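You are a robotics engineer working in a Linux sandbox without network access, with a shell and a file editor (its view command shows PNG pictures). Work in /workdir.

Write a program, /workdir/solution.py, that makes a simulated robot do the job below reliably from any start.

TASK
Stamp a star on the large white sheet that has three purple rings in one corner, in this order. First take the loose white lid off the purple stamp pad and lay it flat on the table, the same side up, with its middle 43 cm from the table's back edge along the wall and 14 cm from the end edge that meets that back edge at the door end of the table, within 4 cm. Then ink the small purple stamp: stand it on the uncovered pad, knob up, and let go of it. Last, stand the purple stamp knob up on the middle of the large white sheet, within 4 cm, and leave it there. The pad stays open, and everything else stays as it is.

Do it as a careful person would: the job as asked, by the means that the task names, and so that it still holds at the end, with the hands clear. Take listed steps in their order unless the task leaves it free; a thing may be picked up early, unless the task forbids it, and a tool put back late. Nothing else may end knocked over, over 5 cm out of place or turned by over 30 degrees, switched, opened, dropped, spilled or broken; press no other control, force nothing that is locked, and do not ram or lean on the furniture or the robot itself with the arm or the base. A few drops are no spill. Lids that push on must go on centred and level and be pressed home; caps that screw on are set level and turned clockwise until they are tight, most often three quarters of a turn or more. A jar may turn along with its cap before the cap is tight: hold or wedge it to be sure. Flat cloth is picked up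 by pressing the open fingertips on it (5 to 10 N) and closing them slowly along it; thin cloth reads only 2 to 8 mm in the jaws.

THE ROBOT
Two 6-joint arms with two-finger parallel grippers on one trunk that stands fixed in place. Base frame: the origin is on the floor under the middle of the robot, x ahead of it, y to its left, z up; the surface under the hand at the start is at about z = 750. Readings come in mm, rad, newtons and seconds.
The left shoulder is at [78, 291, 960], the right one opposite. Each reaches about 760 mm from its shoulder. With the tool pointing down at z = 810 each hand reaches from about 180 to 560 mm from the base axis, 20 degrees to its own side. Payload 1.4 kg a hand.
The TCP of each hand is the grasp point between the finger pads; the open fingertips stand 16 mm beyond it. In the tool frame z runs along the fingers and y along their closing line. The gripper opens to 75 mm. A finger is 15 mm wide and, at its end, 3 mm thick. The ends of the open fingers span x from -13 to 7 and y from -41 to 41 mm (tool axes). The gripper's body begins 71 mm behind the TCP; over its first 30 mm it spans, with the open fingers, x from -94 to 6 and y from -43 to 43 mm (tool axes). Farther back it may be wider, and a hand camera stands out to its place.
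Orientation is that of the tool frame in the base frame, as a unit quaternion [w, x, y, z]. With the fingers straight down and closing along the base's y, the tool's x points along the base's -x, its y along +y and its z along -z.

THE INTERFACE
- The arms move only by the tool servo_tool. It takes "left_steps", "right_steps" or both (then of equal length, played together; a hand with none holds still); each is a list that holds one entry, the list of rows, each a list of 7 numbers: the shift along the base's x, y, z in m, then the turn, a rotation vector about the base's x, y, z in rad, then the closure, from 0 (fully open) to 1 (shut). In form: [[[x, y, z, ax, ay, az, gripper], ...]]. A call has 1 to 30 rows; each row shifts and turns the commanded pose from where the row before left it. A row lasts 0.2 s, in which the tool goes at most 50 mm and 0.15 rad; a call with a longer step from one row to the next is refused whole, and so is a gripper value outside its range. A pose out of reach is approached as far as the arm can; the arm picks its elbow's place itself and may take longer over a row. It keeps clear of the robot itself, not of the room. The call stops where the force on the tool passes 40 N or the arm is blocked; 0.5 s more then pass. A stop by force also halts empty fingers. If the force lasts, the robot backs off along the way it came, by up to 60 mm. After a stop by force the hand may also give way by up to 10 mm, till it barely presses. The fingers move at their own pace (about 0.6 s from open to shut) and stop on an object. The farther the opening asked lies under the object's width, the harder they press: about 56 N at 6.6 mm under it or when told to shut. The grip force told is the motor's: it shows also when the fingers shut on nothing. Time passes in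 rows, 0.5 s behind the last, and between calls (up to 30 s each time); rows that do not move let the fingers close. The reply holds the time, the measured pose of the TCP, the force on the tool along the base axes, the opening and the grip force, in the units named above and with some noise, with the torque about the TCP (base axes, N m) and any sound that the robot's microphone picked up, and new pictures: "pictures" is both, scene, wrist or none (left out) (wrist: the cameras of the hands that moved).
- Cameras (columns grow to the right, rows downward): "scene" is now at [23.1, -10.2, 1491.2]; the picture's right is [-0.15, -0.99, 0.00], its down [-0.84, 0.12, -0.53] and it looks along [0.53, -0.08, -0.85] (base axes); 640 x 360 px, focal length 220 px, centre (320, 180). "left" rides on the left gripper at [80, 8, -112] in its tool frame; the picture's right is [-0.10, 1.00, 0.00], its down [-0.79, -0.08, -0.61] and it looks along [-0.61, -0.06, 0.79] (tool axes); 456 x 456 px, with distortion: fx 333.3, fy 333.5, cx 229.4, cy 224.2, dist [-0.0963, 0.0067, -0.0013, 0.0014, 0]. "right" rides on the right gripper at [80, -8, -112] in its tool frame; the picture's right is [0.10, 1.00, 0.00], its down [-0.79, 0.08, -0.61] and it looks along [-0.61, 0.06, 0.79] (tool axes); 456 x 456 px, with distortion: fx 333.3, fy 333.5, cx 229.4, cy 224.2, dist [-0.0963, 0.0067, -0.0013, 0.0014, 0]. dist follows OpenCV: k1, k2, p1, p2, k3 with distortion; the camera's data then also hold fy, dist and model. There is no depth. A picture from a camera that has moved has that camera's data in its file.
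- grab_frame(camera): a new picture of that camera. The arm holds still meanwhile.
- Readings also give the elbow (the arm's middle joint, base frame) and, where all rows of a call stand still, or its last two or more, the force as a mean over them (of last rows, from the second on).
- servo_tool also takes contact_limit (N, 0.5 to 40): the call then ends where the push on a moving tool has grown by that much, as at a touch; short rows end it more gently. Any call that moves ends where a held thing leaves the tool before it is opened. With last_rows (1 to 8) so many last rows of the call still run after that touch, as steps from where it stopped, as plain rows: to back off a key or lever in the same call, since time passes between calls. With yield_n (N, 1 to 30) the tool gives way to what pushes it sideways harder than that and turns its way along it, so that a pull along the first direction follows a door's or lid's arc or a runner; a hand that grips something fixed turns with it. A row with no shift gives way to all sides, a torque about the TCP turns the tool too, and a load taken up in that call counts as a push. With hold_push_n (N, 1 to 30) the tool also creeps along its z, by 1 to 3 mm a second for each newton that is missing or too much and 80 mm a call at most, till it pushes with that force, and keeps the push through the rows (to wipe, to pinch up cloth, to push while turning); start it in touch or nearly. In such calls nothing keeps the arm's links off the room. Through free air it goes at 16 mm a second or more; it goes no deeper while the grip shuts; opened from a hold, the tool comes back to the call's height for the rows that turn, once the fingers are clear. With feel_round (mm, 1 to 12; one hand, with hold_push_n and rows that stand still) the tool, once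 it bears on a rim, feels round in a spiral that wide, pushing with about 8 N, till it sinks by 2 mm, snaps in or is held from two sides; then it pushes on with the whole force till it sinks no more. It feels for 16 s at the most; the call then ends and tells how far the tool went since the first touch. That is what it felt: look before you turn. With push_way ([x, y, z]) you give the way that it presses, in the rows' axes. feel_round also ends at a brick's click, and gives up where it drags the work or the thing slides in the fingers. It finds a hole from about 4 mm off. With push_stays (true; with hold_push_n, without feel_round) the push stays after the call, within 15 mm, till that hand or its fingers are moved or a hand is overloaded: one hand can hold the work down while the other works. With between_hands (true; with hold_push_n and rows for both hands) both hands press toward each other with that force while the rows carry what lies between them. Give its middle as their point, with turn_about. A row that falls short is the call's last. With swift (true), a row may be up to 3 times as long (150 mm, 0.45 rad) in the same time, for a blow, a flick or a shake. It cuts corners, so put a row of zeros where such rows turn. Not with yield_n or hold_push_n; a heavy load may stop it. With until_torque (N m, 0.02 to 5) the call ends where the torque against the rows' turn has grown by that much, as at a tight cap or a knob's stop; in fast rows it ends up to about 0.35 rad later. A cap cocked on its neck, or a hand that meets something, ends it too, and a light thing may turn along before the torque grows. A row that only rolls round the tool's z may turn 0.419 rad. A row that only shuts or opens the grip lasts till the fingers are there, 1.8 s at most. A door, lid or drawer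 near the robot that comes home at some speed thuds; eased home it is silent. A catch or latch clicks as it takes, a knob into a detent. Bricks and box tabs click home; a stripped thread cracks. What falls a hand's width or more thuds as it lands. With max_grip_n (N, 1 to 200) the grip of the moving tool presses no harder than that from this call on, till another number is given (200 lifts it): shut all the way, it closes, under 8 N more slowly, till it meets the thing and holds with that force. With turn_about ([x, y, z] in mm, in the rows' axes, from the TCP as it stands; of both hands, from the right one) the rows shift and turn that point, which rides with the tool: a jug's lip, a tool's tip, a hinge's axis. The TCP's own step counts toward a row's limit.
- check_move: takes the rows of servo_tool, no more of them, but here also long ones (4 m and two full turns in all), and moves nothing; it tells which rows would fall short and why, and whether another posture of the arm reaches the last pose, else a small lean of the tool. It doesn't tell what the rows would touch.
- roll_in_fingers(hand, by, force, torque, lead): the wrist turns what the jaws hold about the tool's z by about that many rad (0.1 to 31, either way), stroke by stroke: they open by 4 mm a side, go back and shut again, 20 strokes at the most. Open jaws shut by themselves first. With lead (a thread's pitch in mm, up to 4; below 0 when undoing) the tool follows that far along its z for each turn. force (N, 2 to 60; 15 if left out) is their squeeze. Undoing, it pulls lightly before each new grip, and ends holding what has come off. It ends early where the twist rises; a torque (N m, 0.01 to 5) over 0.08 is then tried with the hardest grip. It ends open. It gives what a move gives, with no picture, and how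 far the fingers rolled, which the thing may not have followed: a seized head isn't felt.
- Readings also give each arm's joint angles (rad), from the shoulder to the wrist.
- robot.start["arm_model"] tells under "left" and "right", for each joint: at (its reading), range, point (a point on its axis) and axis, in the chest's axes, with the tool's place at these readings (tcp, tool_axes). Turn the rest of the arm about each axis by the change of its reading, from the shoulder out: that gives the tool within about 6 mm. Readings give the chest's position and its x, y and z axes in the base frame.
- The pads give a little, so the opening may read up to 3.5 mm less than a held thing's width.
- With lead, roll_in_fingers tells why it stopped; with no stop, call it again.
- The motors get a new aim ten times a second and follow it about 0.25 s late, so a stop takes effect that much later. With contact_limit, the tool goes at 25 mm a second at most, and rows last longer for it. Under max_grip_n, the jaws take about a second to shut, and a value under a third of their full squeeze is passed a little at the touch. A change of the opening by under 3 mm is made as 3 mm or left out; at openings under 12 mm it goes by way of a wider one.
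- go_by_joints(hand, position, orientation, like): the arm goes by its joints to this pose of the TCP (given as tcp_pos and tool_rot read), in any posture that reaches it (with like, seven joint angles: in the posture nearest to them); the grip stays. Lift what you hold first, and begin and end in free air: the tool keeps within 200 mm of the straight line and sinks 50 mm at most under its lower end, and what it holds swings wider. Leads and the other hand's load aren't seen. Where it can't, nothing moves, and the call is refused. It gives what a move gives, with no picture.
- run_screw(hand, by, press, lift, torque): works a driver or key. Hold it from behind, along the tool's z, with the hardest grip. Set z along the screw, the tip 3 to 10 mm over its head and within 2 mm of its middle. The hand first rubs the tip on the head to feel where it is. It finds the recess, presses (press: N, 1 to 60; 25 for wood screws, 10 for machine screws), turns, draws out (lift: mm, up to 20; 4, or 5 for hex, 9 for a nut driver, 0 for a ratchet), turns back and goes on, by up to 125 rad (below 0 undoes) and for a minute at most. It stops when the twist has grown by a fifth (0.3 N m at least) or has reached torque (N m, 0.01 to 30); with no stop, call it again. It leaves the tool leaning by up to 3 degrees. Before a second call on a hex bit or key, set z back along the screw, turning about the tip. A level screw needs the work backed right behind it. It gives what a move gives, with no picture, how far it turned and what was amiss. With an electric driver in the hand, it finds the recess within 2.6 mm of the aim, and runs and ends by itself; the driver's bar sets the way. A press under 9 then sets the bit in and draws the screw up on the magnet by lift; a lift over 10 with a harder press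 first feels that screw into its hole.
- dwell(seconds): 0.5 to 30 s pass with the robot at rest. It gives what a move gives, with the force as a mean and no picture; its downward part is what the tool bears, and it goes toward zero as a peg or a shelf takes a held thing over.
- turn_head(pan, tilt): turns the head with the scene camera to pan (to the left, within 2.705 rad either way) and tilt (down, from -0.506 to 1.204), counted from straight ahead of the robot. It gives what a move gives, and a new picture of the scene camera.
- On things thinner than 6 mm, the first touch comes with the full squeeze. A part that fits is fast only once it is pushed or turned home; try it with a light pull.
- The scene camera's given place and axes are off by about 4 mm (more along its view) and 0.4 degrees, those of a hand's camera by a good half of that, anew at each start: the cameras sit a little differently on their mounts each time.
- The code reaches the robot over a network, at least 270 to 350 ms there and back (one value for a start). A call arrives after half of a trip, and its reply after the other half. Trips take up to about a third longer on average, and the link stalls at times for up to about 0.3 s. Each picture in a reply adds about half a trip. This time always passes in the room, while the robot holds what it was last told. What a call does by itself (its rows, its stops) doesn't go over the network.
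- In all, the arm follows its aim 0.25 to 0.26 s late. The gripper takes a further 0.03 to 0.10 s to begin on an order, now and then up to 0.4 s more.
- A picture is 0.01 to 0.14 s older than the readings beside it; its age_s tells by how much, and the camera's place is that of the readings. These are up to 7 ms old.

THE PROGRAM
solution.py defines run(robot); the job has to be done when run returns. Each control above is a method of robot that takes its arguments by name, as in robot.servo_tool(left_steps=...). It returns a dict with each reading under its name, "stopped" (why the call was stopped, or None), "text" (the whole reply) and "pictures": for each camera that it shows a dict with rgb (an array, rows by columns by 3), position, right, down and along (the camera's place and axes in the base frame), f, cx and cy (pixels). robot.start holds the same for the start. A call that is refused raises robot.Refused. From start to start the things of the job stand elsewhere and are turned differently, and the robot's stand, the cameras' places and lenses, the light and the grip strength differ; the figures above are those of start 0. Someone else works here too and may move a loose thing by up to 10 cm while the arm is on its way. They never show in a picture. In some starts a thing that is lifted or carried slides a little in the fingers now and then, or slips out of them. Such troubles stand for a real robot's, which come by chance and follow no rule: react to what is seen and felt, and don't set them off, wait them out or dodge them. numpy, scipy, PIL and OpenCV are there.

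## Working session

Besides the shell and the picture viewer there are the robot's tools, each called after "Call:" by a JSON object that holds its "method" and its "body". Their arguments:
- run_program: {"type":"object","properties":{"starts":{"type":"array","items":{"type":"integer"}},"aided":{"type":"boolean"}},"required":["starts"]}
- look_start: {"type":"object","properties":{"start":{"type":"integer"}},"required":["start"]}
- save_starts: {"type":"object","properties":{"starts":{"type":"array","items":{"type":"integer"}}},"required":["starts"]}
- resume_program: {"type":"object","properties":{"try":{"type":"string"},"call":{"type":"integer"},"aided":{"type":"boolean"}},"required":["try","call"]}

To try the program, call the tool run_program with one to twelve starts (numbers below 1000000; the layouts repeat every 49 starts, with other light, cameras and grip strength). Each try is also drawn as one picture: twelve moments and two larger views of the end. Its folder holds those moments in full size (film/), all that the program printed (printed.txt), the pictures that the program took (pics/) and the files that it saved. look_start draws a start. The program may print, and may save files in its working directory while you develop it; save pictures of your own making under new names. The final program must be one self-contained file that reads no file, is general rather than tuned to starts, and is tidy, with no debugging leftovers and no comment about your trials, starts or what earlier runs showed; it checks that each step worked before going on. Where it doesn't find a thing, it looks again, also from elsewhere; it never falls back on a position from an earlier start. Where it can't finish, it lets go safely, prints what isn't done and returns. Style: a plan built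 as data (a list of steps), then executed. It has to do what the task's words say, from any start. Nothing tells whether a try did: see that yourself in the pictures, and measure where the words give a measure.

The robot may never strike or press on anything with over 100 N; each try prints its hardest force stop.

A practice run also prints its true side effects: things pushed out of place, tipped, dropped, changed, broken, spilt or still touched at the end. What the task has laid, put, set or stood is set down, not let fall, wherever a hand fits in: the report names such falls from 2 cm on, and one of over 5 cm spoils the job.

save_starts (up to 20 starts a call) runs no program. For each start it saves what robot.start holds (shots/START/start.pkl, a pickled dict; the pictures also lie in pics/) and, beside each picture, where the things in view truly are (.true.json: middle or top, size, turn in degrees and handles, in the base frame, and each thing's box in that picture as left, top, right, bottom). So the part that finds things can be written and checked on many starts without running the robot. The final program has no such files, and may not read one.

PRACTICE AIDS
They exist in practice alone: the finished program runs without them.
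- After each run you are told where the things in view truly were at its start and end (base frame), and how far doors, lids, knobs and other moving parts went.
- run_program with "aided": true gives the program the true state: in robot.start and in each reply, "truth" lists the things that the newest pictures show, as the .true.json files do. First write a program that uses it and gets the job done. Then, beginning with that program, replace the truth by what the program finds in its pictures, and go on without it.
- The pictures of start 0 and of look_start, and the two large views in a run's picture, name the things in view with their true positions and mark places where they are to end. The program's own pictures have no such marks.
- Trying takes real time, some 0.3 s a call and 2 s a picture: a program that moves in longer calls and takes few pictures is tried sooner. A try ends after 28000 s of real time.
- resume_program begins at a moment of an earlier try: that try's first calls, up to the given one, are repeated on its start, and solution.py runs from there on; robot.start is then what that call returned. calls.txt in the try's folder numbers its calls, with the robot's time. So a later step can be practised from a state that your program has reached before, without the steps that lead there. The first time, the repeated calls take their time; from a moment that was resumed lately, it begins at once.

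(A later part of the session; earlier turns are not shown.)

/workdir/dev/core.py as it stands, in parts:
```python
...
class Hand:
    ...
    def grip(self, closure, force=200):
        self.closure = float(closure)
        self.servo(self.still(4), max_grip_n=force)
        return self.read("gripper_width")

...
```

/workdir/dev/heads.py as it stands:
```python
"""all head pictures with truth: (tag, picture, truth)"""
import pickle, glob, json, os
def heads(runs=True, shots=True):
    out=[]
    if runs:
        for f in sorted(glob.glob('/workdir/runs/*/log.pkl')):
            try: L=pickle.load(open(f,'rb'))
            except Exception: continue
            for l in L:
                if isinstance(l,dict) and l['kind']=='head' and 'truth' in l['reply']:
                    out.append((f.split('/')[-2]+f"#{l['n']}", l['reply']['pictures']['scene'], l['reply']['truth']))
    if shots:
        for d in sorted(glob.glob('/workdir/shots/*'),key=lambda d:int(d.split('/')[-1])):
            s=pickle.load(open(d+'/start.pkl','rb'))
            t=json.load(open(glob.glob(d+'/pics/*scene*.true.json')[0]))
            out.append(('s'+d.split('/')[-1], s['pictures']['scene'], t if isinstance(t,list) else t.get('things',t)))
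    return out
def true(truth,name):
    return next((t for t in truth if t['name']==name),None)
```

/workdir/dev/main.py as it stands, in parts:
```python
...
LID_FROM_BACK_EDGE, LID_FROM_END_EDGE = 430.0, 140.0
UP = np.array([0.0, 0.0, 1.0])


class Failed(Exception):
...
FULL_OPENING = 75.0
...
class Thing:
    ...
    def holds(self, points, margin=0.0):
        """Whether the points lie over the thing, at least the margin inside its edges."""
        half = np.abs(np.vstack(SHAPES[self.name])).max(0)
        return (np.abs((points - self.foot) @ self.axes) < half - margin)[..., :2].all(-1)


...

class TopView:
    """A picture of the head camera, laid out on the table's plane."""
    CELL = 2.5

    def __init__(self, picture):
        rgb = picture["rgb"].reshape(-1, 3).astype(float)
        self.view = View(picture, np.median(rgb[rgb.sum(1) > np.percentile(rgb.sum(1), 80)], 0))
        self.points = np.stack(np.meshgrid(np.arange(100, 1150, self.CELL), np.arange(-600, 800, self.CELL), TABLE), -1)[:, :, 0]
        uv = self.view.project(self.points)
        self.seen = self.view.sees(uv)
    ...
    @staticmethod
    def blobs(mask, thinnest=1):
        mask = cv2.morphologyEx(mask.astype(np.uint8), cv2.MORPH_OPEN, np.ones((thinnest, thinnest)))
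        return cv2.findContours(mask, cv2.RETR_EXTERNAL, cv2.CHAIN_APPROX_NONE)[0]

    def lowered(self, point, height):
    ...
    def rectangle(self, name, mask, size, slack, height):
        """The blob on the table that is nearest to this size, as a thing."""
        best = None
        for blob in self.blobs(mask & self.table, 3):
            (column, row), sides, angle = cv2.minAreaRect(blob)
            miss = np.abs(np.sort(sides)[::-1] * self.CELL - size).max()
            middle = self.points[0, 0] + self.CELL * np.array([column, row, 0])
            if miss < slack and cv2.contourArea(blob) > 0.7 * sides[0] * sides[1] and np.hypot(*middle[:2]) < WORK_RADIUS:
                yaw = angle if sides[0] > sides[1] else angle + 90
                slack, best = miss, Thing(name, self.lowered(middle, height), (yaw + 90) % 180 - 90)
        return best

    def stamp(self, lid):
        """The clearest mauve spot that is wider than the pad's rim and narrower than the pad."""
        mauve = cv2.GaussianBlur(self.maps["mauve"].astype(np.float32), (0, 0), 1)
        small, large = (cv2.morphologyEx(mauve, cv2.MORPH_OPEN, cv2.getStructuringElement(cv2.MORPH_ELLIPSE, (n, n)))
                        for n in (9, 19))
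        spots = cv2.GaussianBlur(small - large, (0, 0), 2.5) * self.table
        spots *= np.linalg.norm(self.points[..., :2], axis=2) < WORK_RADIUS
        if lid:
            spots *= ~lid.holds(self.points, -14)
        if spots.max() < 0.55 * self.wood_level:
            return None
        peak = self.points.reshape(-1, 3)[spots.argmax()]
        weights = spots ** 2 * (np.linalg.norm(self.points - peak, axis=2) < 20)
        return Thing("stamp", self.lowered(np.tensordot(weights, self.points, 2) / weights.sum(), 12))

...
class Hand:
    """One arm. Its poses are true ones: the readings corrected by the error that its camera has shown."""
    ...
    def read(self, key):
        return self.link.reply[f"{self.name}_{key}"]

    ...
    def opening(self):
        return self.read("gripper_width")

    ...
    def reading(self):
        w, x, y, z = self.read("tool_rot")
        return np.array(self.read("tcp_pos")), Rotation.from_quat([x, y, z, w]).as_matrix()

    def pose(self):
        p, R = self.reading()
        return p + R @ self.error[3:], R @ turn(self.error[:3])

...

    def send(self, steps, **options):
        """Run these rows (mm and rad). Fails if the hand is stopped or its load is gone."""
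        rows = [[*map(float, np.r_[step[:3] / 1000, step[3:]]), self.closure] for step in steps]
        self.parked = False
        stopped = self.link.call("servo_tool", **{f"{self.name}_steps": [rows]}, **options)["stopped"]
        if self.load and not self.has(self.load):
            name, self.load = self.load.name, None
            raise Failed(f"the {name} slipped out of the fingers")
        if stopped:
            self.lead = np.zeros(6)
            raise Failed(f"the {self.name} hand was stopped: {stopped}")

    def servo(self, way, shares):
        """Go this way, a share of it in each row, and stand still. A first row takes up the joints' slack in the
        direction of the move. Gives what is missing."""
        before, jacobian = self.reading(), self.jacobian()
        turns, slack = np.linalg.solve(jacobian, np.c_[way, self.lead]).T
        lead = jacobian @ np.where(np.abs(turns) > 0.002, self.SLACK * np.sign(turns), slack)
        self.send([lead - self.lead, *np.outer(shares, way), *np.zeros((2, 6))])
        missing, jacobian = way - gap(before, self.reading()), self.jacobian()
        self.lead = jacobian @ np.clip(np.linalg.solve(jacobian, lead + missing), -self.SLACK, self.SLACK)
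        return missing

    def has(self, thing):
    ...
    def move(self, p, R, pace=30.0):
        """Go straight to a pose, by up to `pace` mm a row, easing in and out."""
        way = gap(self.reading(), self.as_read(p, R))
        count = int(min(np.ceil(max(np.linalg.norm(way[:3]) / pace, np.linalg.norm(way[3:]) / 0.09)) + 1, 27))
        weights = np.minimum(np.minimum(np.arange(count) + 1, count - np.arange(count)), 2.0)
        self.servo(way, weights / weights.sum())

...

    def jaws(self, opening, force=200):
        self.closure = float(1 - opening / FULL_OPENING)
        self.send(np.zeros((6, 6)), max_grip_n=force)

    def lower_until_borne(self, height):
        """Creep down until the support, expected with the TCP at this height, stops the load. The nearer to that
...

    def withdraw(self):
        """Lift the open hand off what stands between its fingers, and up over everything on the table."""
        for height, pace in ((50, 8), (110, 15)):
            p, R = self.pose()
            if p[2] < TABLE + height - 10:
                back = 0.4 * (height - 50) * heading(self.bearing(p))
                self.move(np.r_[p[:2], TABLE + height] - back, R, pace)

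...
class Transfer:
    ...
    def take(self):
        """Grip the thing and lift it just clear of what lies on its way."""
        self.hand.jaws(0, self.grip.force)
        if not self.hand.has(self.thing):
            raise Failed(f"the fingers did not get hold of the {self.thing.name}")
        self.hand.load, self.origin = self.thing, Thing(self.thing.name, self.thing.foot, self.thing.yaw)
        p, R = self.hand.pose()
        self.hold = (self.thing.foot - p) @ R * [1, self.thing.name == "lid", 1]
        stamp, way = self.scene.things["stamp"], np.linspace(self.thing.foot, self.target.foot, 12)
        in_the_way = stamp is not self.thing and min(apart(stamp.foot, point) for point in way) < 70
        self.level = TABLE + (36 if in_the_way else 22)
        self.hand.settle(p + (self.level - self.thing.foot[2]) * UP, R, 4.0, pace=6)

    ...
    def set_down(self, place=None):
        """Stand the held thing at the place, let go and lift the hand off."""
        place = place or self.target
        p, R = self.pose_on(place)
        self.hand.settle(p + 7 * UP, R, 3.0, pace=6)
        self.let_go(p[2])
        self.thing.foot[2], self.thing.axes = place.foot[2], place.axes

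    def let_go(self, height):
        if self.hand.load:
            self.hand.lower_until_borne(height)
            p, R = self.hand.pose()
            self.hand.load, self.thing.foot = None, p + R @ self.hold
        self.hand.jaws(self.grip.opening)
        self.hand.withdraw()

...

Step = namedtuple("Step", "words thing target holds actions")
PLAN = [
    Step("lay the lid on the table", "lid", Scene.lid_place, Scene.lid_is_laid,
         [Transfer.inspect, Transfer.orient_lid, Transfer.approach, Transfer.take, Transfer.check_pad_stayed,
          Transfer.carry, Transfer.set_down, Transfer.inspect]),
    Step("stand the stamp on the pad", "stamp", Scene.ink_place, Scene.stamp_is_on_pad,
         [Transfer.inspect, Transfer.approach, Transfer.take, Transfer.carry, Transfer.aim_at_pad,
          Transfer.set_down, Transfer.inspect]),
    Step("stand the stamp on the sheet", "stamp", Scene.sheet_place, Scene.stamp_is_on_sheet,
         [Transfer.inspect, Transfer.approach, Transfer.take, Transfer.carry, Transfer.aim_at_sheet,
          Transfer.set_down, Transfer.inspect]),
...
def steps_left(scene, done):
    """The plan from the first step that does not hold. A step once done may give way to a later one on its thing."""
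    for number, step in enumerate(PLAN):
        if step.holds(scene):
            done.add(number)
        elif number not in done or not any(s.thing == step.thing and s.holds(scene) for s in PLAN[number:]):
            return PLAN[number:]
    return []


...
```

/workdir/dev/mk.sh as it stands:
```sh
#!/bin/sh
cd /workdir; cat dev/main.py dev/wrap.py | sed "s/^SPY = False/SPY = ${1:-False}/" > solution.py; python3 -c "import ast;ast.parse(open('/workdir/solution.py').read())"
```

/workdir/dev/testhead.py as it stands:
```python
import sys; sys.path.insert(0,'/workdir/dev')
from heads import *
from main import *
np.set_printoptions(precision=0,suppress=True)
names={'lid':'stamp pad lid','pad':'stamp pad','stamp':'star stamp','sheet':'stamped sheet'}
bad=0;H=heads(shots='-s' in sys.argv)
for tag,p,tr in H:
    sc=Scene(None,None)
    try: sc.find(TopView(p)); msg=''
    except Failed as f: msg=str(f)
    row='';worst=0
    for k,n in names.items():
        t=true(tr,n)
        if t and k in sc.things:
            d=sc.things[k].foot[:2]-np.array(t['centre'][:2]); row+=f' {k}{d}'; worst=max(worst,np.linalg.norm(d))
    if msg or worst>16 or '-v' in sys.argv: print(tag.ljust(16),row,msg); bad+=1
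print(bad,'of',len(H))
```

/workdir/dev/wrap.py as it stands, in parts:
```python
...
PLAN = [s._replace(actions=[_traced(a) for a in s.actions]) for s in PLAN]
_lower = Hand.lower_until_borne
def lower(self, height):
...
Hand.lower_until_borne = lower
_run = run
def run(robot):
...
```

```bash
cd /workdir && python3 - <<'EOF'
import sys; sys.path.insert(0,'/workdir/dev')
from heads import *
from main import *
H=[h for h in heads(shots=False) if h[0].startswith('013_start11')]
print([h[0] for h in H])
tiles=[]
for tag,p,tr in [H[0],H[3],H[4]]:
    T=TopView(p); white,purple=T.maps['white'],T.maps['purple']
    bright = white > np.sqrt(T.wood_level * np.percentile(white[T.table], 97))
    b2=bright&(purple<0.25*white)
    for blob in T.blobs(b2&T.table,3):
        c,sides,a=cv2.minAreaRect(blob)
        if max(sides)>20: print(tag,np.array(sides)*2.5,cv2.contourArea(blob)/(sides[0]*sides[1]))
    tiles.append(np.hstack([np.clip(white*2,0,255),b2*T.table*255]).astype(np.uint8)[100:420])
cv2.imwrite('/tmp/a.png',np.vstack(tiles))
EOF
```

```text
['013_start11#4', '013_start11#36', '013_start11#70', '013_start11#102', '013_start11#129', '013_start11#131', '013_start11#133', '013_start11#135', '013_start11#137', '013_start11#139', '013_start11#141', '013_start11#143', '013_start11#145', '013_start11#147', '013_start11#149', '013_start11#151', '013_start11#153', '013_start11#155', '013_start11#157', '013_start11#159', '013_start11#161', '013_start11#163', '013_start11#165', '013_start11#167', '013_start11#169', '013_start11#171', '013_start11#173', '013_start11#175', '013_start11#177', '013_start11#179', '013_start11#181', '013_start11#183', '013_start11#185', '013_start11#187', '013_start11#189', '013_start11#191', '013_start11#193', '013_start11#195', '013_start11#197', '013_start11#199']
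013_start11#4 [ 65.44262886 105.37650108] 0.9149172788363386
013_start11#4 [305.82365036 222.73862839] 0.9567851608536705
013_start11#4 [67.5 32.5] 0.6538461538461539
013_start11#102 [65.43119907 98.3280468 ] 0.9209288178355143
013_start11#102 [306.49206161 217.74765015] 0.9734906925370216
013_start11#102 [65.  32.5] 0.6523668639053254
013_start11#129 [65.43119907 97.87492752] 0.9261682677671983
013_start11#129 [351.39328003 217.91936874] 0.8587124387795184
013_start11#129 [67.5 32.5] 0.6481481481481481
```

View /tmp/a.png

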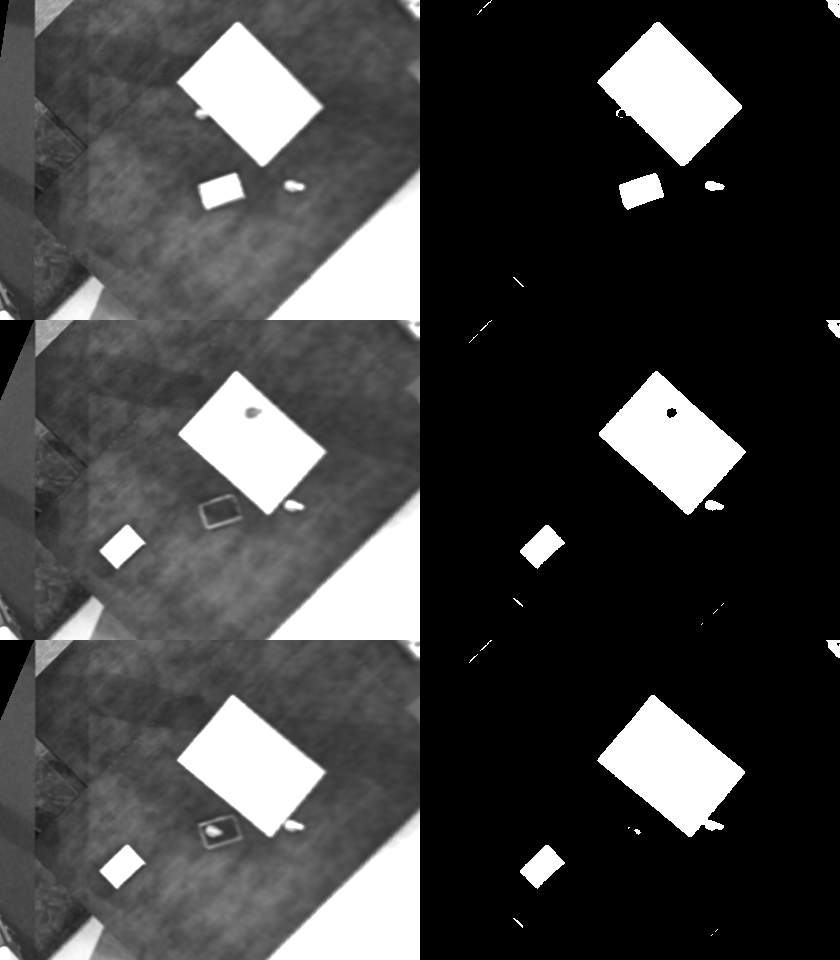

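```bash
cd /workdir && python3 - <<'EOF'
s=open('dev/main.py').read()
def rep(a,b,n=1):
    global s
    assert s.count(a)==n,(s.count(a),a)
    s=s.replace(a,b)
rep('''    def blobs(mask, thinnest=1):
        mask = cv2.morphologyEx(mask.astype(np.uint8), cv2.MORPH_OPEN, np.ones((thinnest, thinnest)))
        return cv2.findContours(mask, cv2.RETR_EXTERNAL, cv2.CHAIN_APPROX_NONE)[0]
''','''    def blobs(mask, thinnest):
        return cv2.findContours(opened(mask.astype(np.uint8), thinnest), cv2.RETR_EXTERNAL, cv2.CHAIN_APPROX_NONE)[0]
''')
rep('''class TopView:
''','''def opened(image, diameter):
    """The image without what is narrower than the diameter."""
    return cv2.morphologyEx(image, cv2.MORPH_OPEN, cv2.getStructuringElement(cv2.MORPH_ELLIPSE, (diameter, diameter)))


class TopView:
''')
rep('''        best = None
        for blob in self.blobs(mask & self.table, 3):
''','''        best, solid = None, cv2.fillPoly(np.zeros(mask.shape, np.uint8), self.blobs(mask & self.table, 3), 1)
        for blob in self.blobs(solid, 15):
''')
rep('''        small, large = (cv2.morphologyEx(mauve, cv2.MORPH_OPEN, cv2.getStructuringElement(cv2.MORPH_ELLIPSE, (n, n)))
                        for n in (9, 19))
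        spots = cv2.GaussianBlur(small - large, (0, 0), 2.5) * self.table
''','''        spots = cv2.GaussianBlur(opened(mauve, 9) - opened(mauve, 19), (0, 0), 2.5) * self.table
''')
a=s.index('    def send(self'); b=s.index('        self.parked = False\n        stopped')
s=s[:a]+'''    def send(self, steps, opening=None, **options):
        """Run these rows (mm and rad), then set the jaws to the opening. Fails if stopped or if the load is gone."""
        rows = [[*map(float, np.r_[step[:3] / 1000, step[3:]]), self.closure] for step in steps]
        if opening is not None:
            self.closure = 1 - opening / FULL_OPENING
            rows += [[0.0] * 6 + [self.closure]] * 6
'''+s[b:]
rep('''direction of the move. Gives what is missing."""''','''direction of the move."""''')
rep('''-self.SLACK, self.SLACK)
        return missing
''','''-self.SLACK, self.SLACK)
''')
a=s.index('    def jaws(self'); b=s.index('    def withdraw(self)')
s=s[:a]+'''    def stand_load(self, height, opening):
        """Creep down to just over the height at which the load stands, then touch down and open in one call,
        because paper creeps away under a thing that is pressed on it."""
        for _ in range(10):
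            over = self.pose()[0][2] - height
            if over < 5:
                break
            self.servo(max(2, over / 4) * DOWN, [1])
        self.load = None
        self.send([np.clip(self.pose()[0][2] - height + 1, 0, 6) * DOWN, 0 * DOWN], opening)

'''+s[b:]
rep('''UP = np.array([0.0, 0.0, 1.0])
''','''UP = np.array([0.0, 0.0, 1.0])
DOWN = np.r_[-UP, 0, 0, 0]
''')
rep('''        self.hand.jaws(0, self.grip.force)
''','''        self.hand.send([], opening=0, max_grip_n=self.grip.force)
''')
rep('''p + 7 * UP, R, 3.0, pace=6)''','''p + 9 * UP, R, 3.5, pace=6)''')
rep('''            self.hand.lower_until_borne(height)
            p, R = self.hand.pose()
            self.hand.load, self.thing.foot = None, p + R @ self.hold
        self.hand.jaws(self.grip.opening)
''','''            self.hand.stand_load(height, self.grip.opening)
            p, R = self.hand.pose()
            self.thing.foot = p + R @ self.hold
        else:
            self.hand.send([], self.grip.opening)
''')
rep('''Step = namedtuple("Step", "words thing target holds actions")''','''# A lasting step has to hold at the end too; any other only has to have held once.
Step = namedtuple("Step", "words thing target holds lasting actions")''')
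rep("Scene.lid_is_laid,\n","Scene.lid_is_laid, True,\n")
rep("Scene.stamp_is_on_pad,\n","Scene.stamp_is_on_pad, False,\n")
rep("Scene.stamp_is_on_sheet,\n","Scene.stamp_is_on_sheet, True,\n")
rep('''    """The plan from the first step that does not hold. A step once done may give way to a later one on its thing."""''','''    """The plan from the first step that is still to do."""''')
rep('''        elif number not in done or not any(s.thing == step.thing and s.holds(scene) for s in PLAN[number:]):''','''        elif step.lasting or number not in done:''')
open('dev/main.py','w').write(s)
w=open('dev/wrap.py').read()
a=w.index('_lower = Hand'); b=w.index('_run = run')
w=w[:a]+'''_lower = Hand.stand_load
def lower(self, height, opening):
    print('   stand at read z', round(height + self.reading()[0][2] - self.pose()[0][2], 1)); _lower(self, height, opening)
Hand.stand_load = lower
'''+w[b:]
open('dev/wrap.py','w').write(w)
EOF
python3 dev/testhead.py; sh dev/mk.sh True
cat > dev/sum.py <<'EOF'
"""one paragraph per run: troubles, truth changes"""
import sys,re,glob
for d in sys.argv[1:]:
    L=open(d+'/printed.txt').read().split('\n')
    print('##',d, [l for l in L if l.startswith(('Done','Not done','Traceback'))])
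    for i,l in enumerate(L):
        if l.startswith('Trouble') or 'Error' in l: print('   ',i,l[:160])
EOF
```

```text
010_start0#46     lid[6. 8.] pad[  68. -188.] stamp[5. 7.] sheet[8. 6.] 
010_start0#217    lid[6. 8.] pad[  98. -225.] stamp[-3. 13.] sheet[9. 6.] 
012_start0#39     lid[6. 8.] pad[ 199. -183.] stamp[5. 6.] sheet[7. 6.] 
013_start11#135   lid[2. 6.] pad[ -17. -146.] stamp[10.  6.] sheet[7. 3.] 
013_start11#147   lid[2. 5.] pad[ -21. -156.] stamp[10.  6.] sheet[7. 3.] 
013_start11#153   lid[2. 5.] pad[  -9. -139.] stamp[8. 5.] sheet[7. 3.] 
013_start11#163   lid[2. 5.] pad[  -9. -157.] stamp[10.  7.] sheet[7. 4.] 
013_start11#169   lid[2. 5.] pad[ -42. -167.] stamp[11.  7.] sheet[8. 4.] 
013_start11#173   lid[2. 5.] pad[ -17. -146.] stamp[10.  7.] sheet[7. 3.] 
013_start11#179   lid[2. 5.] pad[ -12. -142.] stamp[11.  6.] sheet[7. 3.] 
013_start2#103    lid[3. 0.] pad[  68. -216.] stamp[-9.  4.] sheet[4. 1.] 
013_start5#4      lid[10. -0.] pad[ 163. -200.] stamp[ 3. -1.] sheet[ 5. -1.] 
013_start6#38     lid[3. 2.] pad[ 111. -116.] stamp[0. 0.] sheet[2. 0.] 
013_start6#93     lid[3. 2.] pad[  73. -264.] stamp[-12.   5.] sheet[2. 1.] 
14 of 89
```

Call:
{"method": "run_program", "body": {"starts": [2,11,3,12,15,21], "aided": true}}

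```text
start 2: the program ran to its end; ended at 203 s after 88 calls; force stops 0; side effects: none; picture: runs/014_start2/film.png
truly, at the start (base frame, mm): stamp pad lid middle [602.0, 84.0, 758.0], turned -19.0 degrees; door end table area top [357.0, 166.0, 750.0], turned -45.0 degrees; star stamp middle [614.0, -33.0, 763.0], turned 29.0 degrees; stamp pad middle [603.0, 85.0, 757.0], turned -19.0 degrees; stamped sheet middle [681.0, -154.0, 750.0], its own corners [[501.0, -184.0, 750.0], [649.0, -333.0, 750.0], [860.0, -124.0, 750.0], [712.0, 25.0, 750.0]], 100% lying open
truly, at the end (base frame, mm): stamp pad lid middle [368.0, 163.0, 756.0], turned -40.0 degrees; door end table area top [357.0, 166.0, 750.0], turned -45.0 degrees; star stamp middle [679.0, -157.0, 764.0], turned 15.0 degrees; stamp pad middle [600.0, 85.0, 757.0], turned -16.0 degrees; stamped sheet middle [681.0, -154.0, 750.0], its own corners [[501.0, -184.0, 750.0], [649.0, -333.0, 750.0], [860.0, -124.0, 750.0], [712.0, 25.0, 750.0]], 100% lying open
[-6.5 -1.2  1.7] w12.2 g21.6 el1.10 cam818 lid[368, 163]z750y-40t0 stamp[681, -152]z780y16t1 pad[600, 85]z750y-16t0 sheet[681, -154]  
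== aim_at_sheet right 48
HEADFIT {'sheet': np.float64(0.835820895522388)} sheet[ 683.6 -154.   750. ]y45.0t0 | lid[368, 163]z750y-40t0 stamp[681, -152]z780y16t1 pad[600, 85]z750y-16t0 sheet[681, -154]
LOOK #79 r err[ 1.6 -1.6  2.6 -3.   6.2 -6.4] tcp[ 676.  -152.7  808.7] sh1.00 stamp[ 688.2 -148.8  779.4]y3.1t6q0.74 | lid[368, 163]z750y-40t0 stamp[681, -152]z780y16t1 pad[600, 85]z750y-16t0 sheet[681, -154]
   sheet sheet[ 683.6 -154.   750. ]y45.0t0
== set_down right 48
  #80 t183.5 r d[ -5.1  -5.9 -22.6] at[ 677.5 -162.9  783.1] F[-1.8 -0.3  1.9] w12.0 g22.8 el1.11 cam802 lid[368, 163]z750y-40t0 stamp[678, -157]z761y15t0 pad[600, 85]z750y-16t0 sheet[681, -154]  
   stand at read z 773.1
  #81 t185.3 r d[ 0.3  0.1 -2.3] at[ 676.1 -163.1  777.3] F[-5.3 -0.5  1.4] w12.0 g22.6 el1.11 cam797 lid[368, 163]z750y-40t0 stamp[676, -157]z755y15t1 pad[600, 85]z750y-16t0 sheet[681, -154]  
  #82 t188.3 r d[ 0.   0.  -5.2] at[ 678.3 -163.2  776.2] F[-0.2 -0.1  1.8] w52.1 g0.1 el1.11 cam794 lid[368, 163]z750y-40t0 stamp[679, -157]z750y15t0 pad[600, 85]z750y-16t0 sheet[681, -154]  
  #83 t190.7 r d[ 3.5  0.7 29.8] at[ 675.6 -164.3  781. ] F[ 0.8  0.3 -2.9] w52.1 g0.0 el1.10 cam802 lid[368, 163]z750y-40t0 stamp[679, -157]z750y15t0 pad[600, 85]z750y-16t0 sheet[681, -154]  
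  #84 t193.7 r d[-25.1  -5.8  70.5] at[ 656.8 -168.7  859.7] F[ 8.   1.9 -1.6] w52.1 g0.1 el1.21 cam878 lid[368, 163]z750y-40t0 stamp[679, -157]z750y15t0 pad[600, 85]z750y-16t0 sheet[681, -154]  
== inspect right 48
  #85 t196.6 r d[-96.3 -21.3  -1.5] at[ 558.1 -191.6  857.6] F[ 4.   1.  -1.4] w52.1 g0.1 el1.24 cam928 lid[368, 163]z750y-40t0 stamp[679, -157]z750y15t0 pad[600, 85]z750y-16t0 sheet[681, -154]  
LOOK #86 r err[ 1.4 -1.8  2.3 -2.8  2.5 -2.1] tcp[ 559.1 -188.7  860.6] sh1.00 stamp[ 682.1 -157.2  750. ]y7.0t0q1.00 | lid[368, 163]z750y-40t0 stamp[679, -157]z750y15t0 pad[600, 85]z750y-16t0 sheet[681, -154]
  #87 t202.0 r d[-331.7 -330.7  140.4] at[ 226.9 -518.  1003.8] F[-2.5  3.5 -2.5] w74.9 g0.1 el1.51 cam1117 lid[368, 163]z750y-40t0 stamp[679, -157]z750y15t0 pad[600, 85]z750y-16t0 sheet[681, -154]  
SURVEY #88 sheet[ 683.9 -154.3  750. ]y45.0t0 lid[370.9 162.4 750. ]y-40.0t0 pad[604.   85.5 750. ]y-15.9t0 stamp[ 677.7 -155.1  750. ]y0.0t0 goal [360.8 159.4 750. ] | lid[368, 163]z750y-40t0 stamp[679, -157]z750y15t0 pad[600, 85]z750y-16t0 sheet[681, -154]
Done.

start 11: the program ran to its end; ended at 363 s after 165 calls; force stops 0; side effects: none; picture: runs/014_start11/film.png
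truly, at the start (base frame, mm): stamp pad lid middle [638.0, 119.0, 758.0], turned -19.0 degrees; door end table area top [392.0, 202.0, 750.0], turned -45.0 degrees; star stamp middle [593.0, -70.0, 763.0], turned 138.0 degrees; stamp pad middle [638.0, 121.0, 757.0], turned -19.0 degrees; stamped sheet middle [716.0, -119.0, 750.0], its own corners [[537.0, -149.0, 750.0], [684.0, -298.0, 750.0], [895.0, -89.0, 750.0], [748.0, 60.0, 750.0]], 100% lying open
truly, at the end (base frame, mm): stamp pad lid middle [396.0, 201.0, 756.0], turned -44.0 degrees; door end table area top [392.0, 202.0, 750.0], turned -45.0 degrees; star stamp middle [716.0, -117.0, 764.0], turned 132.0 degrees; stamp pad middle [635.0, 123.0, 757.0], turned -19.0 degrees; stamped sheet middle [716.0, -118.0, 750.0], its own corners [[537.0, -148.0, 750.0], [685.0, -298.0, 750.0], [896.0, -88.0, 750.0], [748.0, 61.0, 750.0]], 100% lying open
t338.0 r d[ -1.7  -7.4 -25.1] at[ 709.8 -116.7  795.8] F[-7.8 -2.   2.1] w12.3 g20.7 el0.97 cam794 lid[396, 201]z750y-44t0 stamp[714, -117]z765y132t0 pad[635, 123]z750y-19t0 sheet[716, -119]  
  #155 t340.0 r d[ 1.2  0.6 -2.6] at[ 710.5 -116.7  791.8] F[-7.7 -2.4  2.2] w12.3 g20.9 el0.96 cam790 lid[396, 201]z750y-44t0 stamp[715, -117]z761y132t0 pad[635, 123]z750y-19t0 sheet[716, -119]  
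   stand at read z 782.7
  #156 t341.7 r d[ 0.2  0.  -3.1] at[ 710.8 -116.8  789. ] F[-8.9 -2.3  2.1] w12.3 g21.1 el0.95 cam787 lid[396, 201]z750y-44t0 stamp[715, -117]z758y132t1 pad[635, 123]z750y-19t0 sheet[716, -119]  
  #157 t343.5 r d[-0.6 -0.2 -4.3] at[ 712.8 -116.3  790.1] F[-0.5  0.2  1.5] w12.3 g21.1 el0.95 cam787 lid[396, 201]z750y-44t0 stamp[717, -116]z759y132t0 pad[635, 123]z750y-19t0 sheet[716, -119]  
  #158 t345.2 r d[ 0.5  0.2 -1.4] at[ 711.8 -116.8  785.5] F[-4.7 -0.8  1.9] w12.3 g20.6 el0.95 cam783 lid[396, 201]z750y-44t0 stamp[716, -117]z755y132t0 pad[635, 123]z750y-19t0 sheet[716, -119]  
  #159 t348.0 r d[ 0.   0.  -3.8] at[ 713.8 -117.   783.9] F[-2.2 -0.2  1.9] w52.4 g0.1 el0.95 cam780 lid[396, 201]z750y-44t0 stamp[716, -117]z750y132t0 pad[635, 123]z750y-19t0 sheet[716, -118]  
  #160 t350.3 r d[ 1.1  0.3 32.4] at[ 712.1 -117.7  798.7] F[ 4.6  1.7 -2.4] w52.4 g0.0 el0.95 cam796 lid[396, 201]z750y-44t0 stamp[716, -117]z750y132t0 pad[635, 123]z750y-19t0 sheet[716, -118]  
  #161 t353.1 r d[-23.8  -6.6  66.2] at[ 689.9 -124.3  866.6] F[ 8.3  2.6 -1.7] w52.4 g0.2 el1.12 cam864 lid[396, 201]z750y-44t0 stamp[716, -117]z750y132t0 pad[635, 123]z750y-19t0 sheet[716, -118]  
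== inspect right 54
  #162 t356.1 r d[-88.4 -19.6   9. ] at[ 603.2 -146.4  889.6] F[-4.8 -1.6 -0.4] w52.4 g0.0 el0.83 cam949 lid[396, 201]z750y-44t0 stamp[716, -117]z750y132t0 pad[635, 123]z750y-19t0 sheet[716, -118]  
LOOK #163 r err[-0.5  1.1  5.9 -2.4 -1.5  4.1] tcp[ 607.6 -146.5  887.2] sh1.00 stamp[ 722.5 -113.4  750. ]y5.7t0q0.98 | lid[396, 201]z750y-44t0 stamp[716, -117]z750y132t0 pad[635, 123]z750y-19t0 sheet[716, -118]
  #164 t361.7 r d[-371.3 -374.   126.5] at[ 228.9 -516.9 1009.8] F[-2.2  4.  -2.5] w75.0 g0.1 el1.53 cam1120 lid[396, 201]z750y-44t0 stamp[716, -117]z750y132t0 pad[635, 123]z750y-19t0 sheet[716, -118]  
SURVEY #165 sheet[ 722.9 -115.1  750. ]y44.9t0 lid[398.2 206.1 750. ]y-44.0t0 pad[641.3 128.8 750. ]y-19.4t0 stamp[ 721.1 -114.6  750. ]y0.0t0 goal [399.7 205.  750. ] | lid[396, 201]z750y-44t0 stamp[716, -117]z750y132t0 pad[635, 123]z750y-19t0 sheet[716, -118]
Done.

start 3: the program ran to its end; ended at 189 s after 80 calls; force stops 0; side effects: none; picture: runs/014_start3/film.png
truly, at the start (base frame, mm): stamp pad lid middle [602.0, 84.0, 758.0], turned -19.0 degrees; door end table area top [357.0, 166.0, 750.0], turned -45.0 degrees; star stamp middle [549.0, -51.0, 763.0], turned 161.0 degrees; stamp pad middle [603.0, 85.0, 757.0], turned -19.0 degrees; stamped sheet middle [681.0, -154.0, 750.0], its own corners [[501.0, -184.0, 750.0], [649.0, -333.0, 750.0], [860.0, -124.0, 750.0], [712.0, 25.0, 750.0]], 100% lying open
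truly, at the end (base frame, mm): stamp pad lid middle [357.0, 157.0, 756.0], turned -46.0 degrees; door end table area top [357.0, 166.0, 750.0], turned -45.0 degrees; star stamp middle [673.0, -160.0, 764.0], turned 152.0 degrees; stamp pad middle [602.0, 84.0, 757.0], turned -18.0 degrees; stamped sheet middle [681.0, -154.0, 750.0], its own corners [[501.0, -184.0, 750.0], [649.0, -333.0, 750.0], [860.0, -124.0, 750.0], [712.0, 25.0, 750.0]], 100% lying open
8413)} sheet[ 675.2 -154.4  750. ]y44.7t0 | lid[357, 157]z750y-46t0 stamp[681, -156]z781y152t1 pad[602, 84]z750y-18t0 sheet[681, -154]
LOOK #70 r err[ 1.3 -1.1 -2.3  1.7  7.5 -8.6] tcp[ 670.5 -155.3  808.7] sh1.00 stamp[ 682.9 -151.7  780.1]y-2.4t6q0.66 | lid[357, 157]z750y-46t0 stamp[681, -156]z781y152t1 pad[602, 84]z750y-18t0 sheet[681, -154]
   sheet sheet[ 675.2 -154.4  750. ]y44.7t0
== set_down right 48
  #71 t167.2 r d[ -6.7  -3.2 -21.8] at[ 673.4 -163.5  784.1] F[-5.  -1.3  2.1] w12.0 g21.8 el1.16 cam802 lid[357, 157]z750y-46t0 stamp[675, -160]z761y152t0 pad[602, 84]z750y-18t0 sheet[681, -154]  
   stand at read z 774.0
  #72 t169.0 r d[ 0.2  0.  -2.4] at[ 672.4 -164.   780.8] F[-5.9 -1.1  2.1] w12.0 g21.6 el1.16 cam799 lid[357, 157]z750y-46t0 stamp[674, -160]z758y152t1 pad[602, 84]z750y-18t0 sheet[681, -154]  
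  #73 t170.8 r d[ 0.  0. -2.] at[ 671.2 -164.7  775.9] F[-7.  -1.1  2.1] w12.0 g21.6 el1.16 cam795 lid[357, 157]z750y-46t0 stamp[673, -160]z752y152t1 pad[602, 84]z750y-18t0 sheet[681, -154]  
  #74 t174.0 r d[ 0.  0. -3.] at[ 671.2 -164.2  773.8] F[-4.9 -0.9  1.8] w51.9 g0.1 el1.16 cam793 lid[357, 157]z750y-46t0 stamp[673, -160]z750y152t0 pad[602, 84]z750y-18t0 sheet[681, -154]  
  #75 t176.5 r d[ 3.6  0.7 33.4] at[ 672.6 -163.9  790.7] F[ 4.6  0.8 -2.5] w51.9 g0.1 el1.15 cam809 lid[357, 157]z750y-46t0 stamp[673, -160]z750y152t0 pad[602, 84]z750y-18t0 sheet[681, -154]  
  #76 t179.4 r d[-26.3  -6.1  60.5] at[ 649.  -169.5  855.9] F[ 6.7  1.3 -1.4] w51.9 g0.0 el1.28 cam875 lid[357, 157]z750y-46t0 stamp[673, -160]z750y152t0 pad[602, 84]z750y-18t0 sheet[681, -154]  
== inspect right 48
  #77 t182.2 r d[-96.3 -22.3   1.4] at[ 550.8 -191.5  855.7] F[ 3.2  0.5 -1.5] w51.9 g0.1 el1.30 cam926 lid[357, 157]z750y-46t0 stamp[673, -160]z750y152t0 pad[602, 84]z750y-18t0 sheet[681, -154]  
LOOK #78 r err[ 0.7 -1.4 -2.4  4.8  2.4 -4.3] tcp[ 544.3 -190.5  857.8] sh1.00 stamp[ 667.2 -160.4  750. ]y3.3t0q0.98 | lid[357, 157]z750y-46t0 stamp[673, -160]z750y152t0 pad[602, 84]z750y-18t0 sheet[681, -154]
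  #79 t187.7 r d[-321.8 -335.3  139.3] at[ 231.9 -526.4 1003.2] F[-2.6  4.1 -2.8] w75.0 g0.0 el1.47 cam1117 lid[357, 157]z750y-46t0 stamp[673, -160]z750y152t0 pad[602, 84]z750y-18t0 sheet[681, -154]  
SURVEY #80 sheet[ 675.7 -154.9  750. ]y44.8t0 lid[353.3 157.2 750. ]y-45.7t0 pad[ 655.7 -163.1  750. ]y0.0t0 stamp[ 653.8 -156.7  762.5]y0.0t0 goal [353.7 158.7 750. ] | lid[357, 157]z750y-46t0 stamp[673, -160]z750y152t0 pad[602, 84]z750y-18t0 sheet[681, -154]
Done.

start 12: the program ran to its end; ended at 231 s after 98 calls; force stops 0; side effects: none; picture: runs/014_start12/film.png
truly, at the start (base frame, mm): stamp pad lid middle [638.0, 119.0, 758.0], turned -19.0 degrees; door end table area top [392.0, 202.0, 750.0], turned -45.0 degrees; star stamp middle [587.0, 6.0, 763.0], turned 7.0 degrees; stamp pad middle [638.0, 120.0, 757.0], turned -19.0 degrees; stamped sheet middle [716.0, -119.0, 750.0], its own corners [[537.0, -149.0, 750.0], [684.0, -298.0, 750.0], [895.0, -89.0, 750.0], [748.0, 60.0, 750.0]], 100% lying open
truly, at the end (base frame, mm): stamp pad lid middle [402.0, 201.0, 756.0], turned -44.0 degrees; door end table area top [392.0, 202.0, 750.0], turned -45.0 degrees; star stamp middle [716.0, -121.0, 764.0], turned 8.0 degrees; stamp pad middle [636.0, 119.0, 757.0], turned -17.0 degrees; stamped sheet middle [717.0, -120.0, 750.0], its own corners [[537.0, -150.0, 750.0], [685.0, -299.0, 750.0], [896.0, -90.0, 750.0], [748.0, 59.0, 750.0]], 100% lying open
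 711.7 -118.7  810. ] sh1.00 stamp[ 716.5 -116.4  782.3]y5.3t3q0.62 | lid[402, 201]z750y-44t0 stamp[713, -119]z783y9t1 pad[636, 119]z750y-17t0 sheet[716, -119]
   sheet sheet[ 717.8 -119.6  750. ]y44.3t0
== set_down right 54
  #88 t206.7 r d[  2.2  -3.7 -23.3] at[ 714.3 -119.7  784.9] F[-9.1 -2.5  2.1] w11.9 g24.5 el0.83 cam789 lid[402, 201]z750y-44t0 stamp[714, -121]z760y9t1 pad[636, 119]z750y-17t0 sheet[716, -119]  
   stand at read z 775.4
  #89 t208.6 r d[ 1.3  0.4 -1.1] at[ 716.9 -119.3  785.3] F[-6.8 -1.6  1.4] w11.9 g24.2 el0.81 cam789 lid[402, 201]z750y-44t0 stamp[717, -120]z760y9t1 pad[636, 119]z750y-17t0 sheet[716, -119]  
  #90 t210.4 r d[-1.5 -0.4 -8.3] at[ 717.6 -119.2  782.3] F[0.5 0.5 2.3] w11.9 g23.7 el0.81 cam785 lid[402, 201]z750y-44t0 stamp[717, -120]z758y9t1 pad[636, 119]z750y-17t0 sheet[716, -119]  
  #91 t212.3 r d[ 1.6  0.4 -0.9] at[ 716.6 -120.3  776.5] F[-7.3 -1.6  2.5] w11.9 g23.7 el0.81 cam780 lid[402, 201]z750y-44t0 stamp[716, -121]z751y8t1 pad[636, 119]z750y-17t0 sheet[716, -119]  
  #92 t215.1 r d[ 0.   0.  -2.1] at[ 717.2 -120.5  774.4] F[-2.6 -0.4  1.6] w51.8 g0.0 el0.82 cam777 lid[402, 201]z750y-44t0 stamp[716, -121]z750y8t0 pad[636, 119]z750y-17t0 sheet[717, -120]  
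  #93 t217.6 r d[ 0.2  0.1 30.8] at[ 712.6 -121.8  784.2] F[-2.  -0.4 -2.1] w51.8 g0.1 el0.82 cam791 lid[402, 201]z750y-44t0 stamp[716, -121]z750y8t0 pad[636, 119]z750y-17t0 sheet[717, -120]  
  #94 t220.6 r d[-23.2  -6.3  73.1] at[ 693.1 -127.3  861.8] F[ 7.2  1.9 -1.4] w51.8 g0.1 el1.00 cam866 lid[402, 201]z750y-44t0 stamp[716, -121]z750y8t0 pad[636, 119]z750y-17t0 sheet[717, -120]  
== inspect right 54
  #95 t223.6 r d[-98.8 -26.1   0.7] at[ 594.6 -155.   870.8] F[-5.8 -1.7 -1.8] w51.8 g0.0 el0.85 cam937 lid[402, 201]z750y-44t0 stamp[716, -121]z750y8t0 pad[636, 119]z750y-17t0 sheet[717, -120]  
LOOK #96 r err[-1.  -1.3 -1.4 -0.2 -0.6 -1.1] tcp[ 594.4 -155.7  871.9] sh1.00 stamp[ 718.3 -121.3  750. ]y-5.8t0q1.00 | lid[402, 201]z750y-44t0 stamp[716, -121]z750y8t0 pad[636, 119]z750y-17t0 sheet[717, -120]
  #97 t229.7 r d[-361.6 -366.9  137.3] at[ 233.1 -521.3 1007.6] F[-3.1  4.4 -3. ] w74.9 g0.0 el1.48 cam1120 lid[402, 201]z750y-44t0 stamp[716, -121]z750y8t0 pad[636, 119]z750y-17t0 sheet[717, -120]  
SURVEY #98 sheet[ 719.  -120.8  750. ]y44.5t0 lid[406.  201.3 750. ]y-44.6t0 pad[640.5 119.  750. ]y-18.0t0 stamp[ 716.  -120.8  750. ]y0.0t0 goal [399.7 196.8 750. ] | lid[402, 201]z750y-44t0 stamp[716, -121]z750y8t0 pad[636, 119]z750y-17t0 sheet[717, -120]
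Done.

start 15: the program ran to its end; ended at 220 s after 94 calls; force stops 0; side effects: none; picture: runs/014_start15/film.png
truly, at the start (base frame, mm): stamp pad lid middle [638.0, 49.0, 758.0], turned -19.0 degrees; door end table area top [392.0, 131.0, 750.0], turned -45.0 degrees; star stamp middle [568.0, -60.0, 763.0], turned -126.0 degrees; stamp pad middle [638.0, 50.0, 757.0], turned -19.0 degrees; stamped sheet middle [716.0, -189.0, 750.0], its own corners [[537.0, -219.0, 750.0], [684.0, -368.0, 750.0], [895.0, -159.0, 750.0], [748.0, -10.0, 750.0]], 100% lying open
truly, at the end (base frame, mm): stamp pad lid middle [400.0, 126.0, 756.0], turned -43.0 degrees; door end table area top [392.0, 131.0, 750.0], turned -45.0 degrees; star stamp middle [713.0, -189.0, 764.0], turned -138.0 degrees; stamp pad middle [637.0, 49.0, 757.0], turned -17.0 degrees; stamped sheet middle [717.0, -189.0, 750.0], its own corners [[538.0, -219.0, 750.0], [685.0, -368.0, 750.0], [897.0, -159.0, 750.0], [749.0, -10.0, 750.0]], 100% lying open
.5 el0.90 cam814 lid[400, 126]z750y-43t0 stamp[717, -183]z771y-138t1 pad[637, 49]z750y-17t0 sheet[716, -189]  
== aim_at_sheet right 48
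HEADFIT {'sheet': np.float64(0.8194444444444444)} sheet[ 721.9 -182.4  750. ]y44.6t0 | lid[400, 126]z750y-43t0 stamp[717, -183]z771y-138t1 pad[637, 49]z750y-17t0 sheet[716, -189]
LOOK #85 r err[-1.7  1.7  5.9  3.2  2.8  5. ] tcp[ 716.3 -178.9  798.9] sh1.00 stamp[ 724.5 -176.3  770.2]y1.2t4q0.72 | lid[400, 126]z750y-43t0 stamp[717, -183]z771y-138t1 pad[637, 49]z750y-17t0 sheet[716, -189]
   sheet sheet[ 721.9 -182.4  750. ]y44.6t0
== set_down right 48
  #86 t200.3 r d[ -3.   -6.3 -14.4] at[ 713.7 -186.3  794.1] F[-8.9 -1.5  1.6] w12.1 g21.0 el0.89 cam806 lid[400, 126]z750y-43t0 stamp[715, -188]z760y-139t1 pad[637, 49]z750y-17t0 sheet[716, -189]  
   stand at read z 784.9
  #87 t202.1 r d[-1.4 -0.3 -8. ] at[ 712.4 -186.7  788.5] F[-2.3 -0.1  1.6] w12.1 g21.4 el0.89 cam802 lid[400, 126]z750y-43t0 stamp[714, -188]z754y-139t2 pad[637, 49]z750y-17t0 sheet[716, -189]  
  #88 t205.2 r d[ 0.   0.  -4.6] at[ 712.4 -187.   784. ] F[-3.4 -0.4  1.6] w52.0 g0.1 el0.89 cam797 lid[400, 126]z750y-43t0 stamp[713, -189]z750y-138t0 pad[637, 49]z750y-17t0 sheet[717, -189]  
  #89 t207.6 r d[ 3.1  0.6 35.2] at[ 710.8 -188.8  796.5] F[ 0.7  0.2 -2.2] w52.0 g0.0 el0.88 cam811 lid[400, 126]z750y-43t0 stamp[713, -189]z750y-138t0 pad[637, 49]z750y-17t0 sheet[717, -189]  
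  #90 t210.4 r d[-26.2  -4.6  65.5] at[ 688.5 -193.   867.2] F[ 7.9  1.8 -1.4] w52.0 g0.0 el1.03 cam881 lid[400, 126]z750y-43t0 stamp[713, -189]z750y-138t0 pad[637, 49]z750y-17t0 sheet[717, -189]  
== inspect right 48
  #91 t213.2 r d[-94.9 -11.2   4.1] at[ 591.9 -207.1  872.4] F[ 1.7  0.2 -1.3] w52.0 g0.0 el1.06 cam936 lid[400, 126]z750y-43t0 stamp[713, -189]z750y-138t0 pad[637, 49]z750y-17t0 sheet[717, -189]  
LOOK #92 r err[-1.5  1.6  6.3 -1.9  3.   5.2] tcp[ 595.1 -203.4  868.4] sh1.00 stamp[ 718.8 -181.9  750. ]y-3.5t0q0.98 | lid[400, 126]z750y-43t0 stamp[713, -189]z750y-138t0 pad[637, 49]z750y-17t0 sheet[717, -189]
  #93 t218.9 r d[-364.7 -317.2  132.9] at[ 229.6 -520.4 1013.4] F[-2.4  4.3 -3.1] w75.0 g0.0 el1.52 cam1122 lid[400, 126]z750y-43t0 stamp[713, -189]z750y-138t0 pad[637, 49]z750y-17t0 sheet[717, -189]  
SURVEY #94 sheet[ 724.  -183.2  750. ]y44.8t0 lid[405.9 130.5 750. ]y-43.3t0 pad[643.9  54.7 750. ]y-16.5t0 stamp[ 716.3 -181.9  750. ]y0.0t0 goal [402.1 126.6 750. ] | lid[400, 126]z750y-43t0 stamp[713, -189]z750y-138t0 pad[637, 49]z750y-17t0 sheet[717, -189]
Done.

start 21: the program ran to its end; ended at 291 s after 141 calls; force stops 0; side effects: none; picture: runs/014_start21/film.png
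truly, at the start (base frame, mm): stamp pad lid middle [602.0, 84.0, 758.0], turned -19.0 degrees; door end table area top [357.0, 166.0, 750.0], turned -45.0 degrees; star stamp middle [590.0, -44.0, 763.0], turned -18.0 degrees; stamp pad middle [603.0, 85.0, 757.0], turned -19.0 degrees; stamped sheet middle [681.0, -154.0, 750.0], its own corners [[501.0, -184.0, 750.0], [649.0, -333.0, 750.0], [860.0, -124.0, 750.0], [712.0, 25.0, 750.0]], 100% lying open
truly, at the end (base frame, mm): stamp pad lid middle [359.0, 144.0, 756.0], turned -46.0 degrees; door end table area top [357.0, 166.0, 750.0], turned -45.0 degrees; star stamp middle [673.0, -160.0, 764.0], turned -32.0 degrees; stamp pad middle [601.0, 80.0, 757.0], turned -24.0 degrees; stamped sheet middle [681.0, -154.0, 750.0], its own corners [[501.0, -184.0, 750.0], [649.0, -333.0, 750.0], [860.0, -124.0, 750.0], [712.0, 25.0, 750.0]], 100% lying open
71.8 -150.8  750. ]y45.1t0 | lid[359, 144]z750y-46t0 stamp[681, -155]z781y-32t1 pad[601, 80]z750y-24t0 sheet[681, -154]
LOOK #131 r err[ -0.1  -0.9  -0.5   5.    9.3 -10.3] tcp[ 666.7 -149.9  813.5] sh1.00 stamp[ 678.7 -146.5  779.9]y-11.3t5q0.71 | lid[359, 144]z750y-46t0 stamp[681, -155]z781y-32t1 pad[601, 80]z750y-24t0 sheet[681, -154]
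   sheet sheet[ 671.8 -150.8  750. ]y45.1t0
== set_down right 48
  #132 t270.1 r d[ -6.4  -4.2 -22.4] at[ 675.5 -160.2  793.3] F[1.9 0.7 1.9] w11.9 g21.4 el1.15 cam810 lid[359, 144]z750y-46t0 stamp[676, -159]z764y-32t1 pad[601, 80]z750y-24t0 sheet[681, -154]  
  #133 t272.2 r d[-3.4  0.1 -4.7] at[ 671.8 -161.1  787.6] F[2.5 1.2 0.9] w11.9 g21.5 el1.16 cam806 lid[359, 144]z750y-46t0 stamp[673, -160]z758y-32t1 pad[601, 80]z750y-24t0 sheet[681, -154]  
   stand at read z 780.6
  #134 t273.9 r d[ 1.6  0.4 -0.8] at[ 671.4 -161.   785. ] F[-5.8 -0.9  1.7] w11.9 g21.2 el1.16 cam804 lid[359, 144]z750y-46t0 stamp[672, -160]z755y-32t1 pad[601, 80]z750y-24t0 sheet[681, -154]  
  #135 t276.8 r d[ 0.   0.  -5.5] at[ 673.8 -160.7  783.1] F[0.2 0.6 1.9] w51.7 g0.1 el1.16 cam800 lid[359, 144]z750y-46t0 stamp[673, -160]z750y-32t0 pad[601, 80]z750y-24t0 sheet[681, -154]  
  #136 t279.1 r d[ 2.7  0.6 26.4] at[ 670.5 -161.6  786.7] F[ 2.1  0.6 -2.7] w51.7 g0.0 el1.16 cam806 lid[359, 144]z750y-46t0 stamp[673, -160]z750y-32t0 pad[601, 80]z750y-24t0 sheet[681, -154]  
  #137 t281.9 r d[-26.2  -6.3  66.1] at[ 649.9 -166.4  859.1] F[ 7.7  1.8 -1.5] w51.7 g0.1 el1.26 cam878 lid[359, 144]z750y-46t0 stamp[673, -160]z750y-32t0 pad[601, 80]z750y-24t0 sheet[681, -154]  
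== inspect right 48
  #138 t284.7 r d[-94.1 -23.5  -2.1] at[ 555.4 -189.2  859.5] F[ 7.2  2.2 -0.7] w51.7 g0.0 el1.28 cam928 lid[359, 144]z750y-46t0 stamp[673, -160]z750y-32t0 pad[601, 80]z750y-24t0 sheet[681, -154]  
LOOK #139 r err[-0.7 -1.2 -0.7  7.7  5.8 -5.5] tcp[ 545.  -185.7  861.3] sh1.00 stamp[ 664.9 -156.7  750. ]y-6.2t0q1.00 | lid[359, 144]z750y-46t0 stamp[673, -160]z750y-32t0 pad[601, 80]z750y-24t0 sheet[681, -154]
  #140 t290.3 r d[-327.2 -340.8  135.5] at[ 226.1 -530.7  998.1] F[-2.8  4.2 -2.9] w74.8 g0.1 el1.49 cam1112 lid[359, 144]z750y-46t0 stamp[673, -160]z750y-32t0 pad[601, 80]z750y-24t0 sheet[681, -154]  
SURVEY #141 sheet[ 672.  -150.9  750. ]y45.0t0 lid[354.  143.1 750. ]y-46.2t0 pad[593.3  80.6 750. ]y-24.0t0 stamp[ 660.3 -156.2  750. ]y0.0t0 goal [349.3 152.1 750. ] | lid[359, 144]z750y-46t0 stamp[673, -160]z750y-32t0 pad[601, 80]z750y-24t0 sheet[681, -154]
Done.
```

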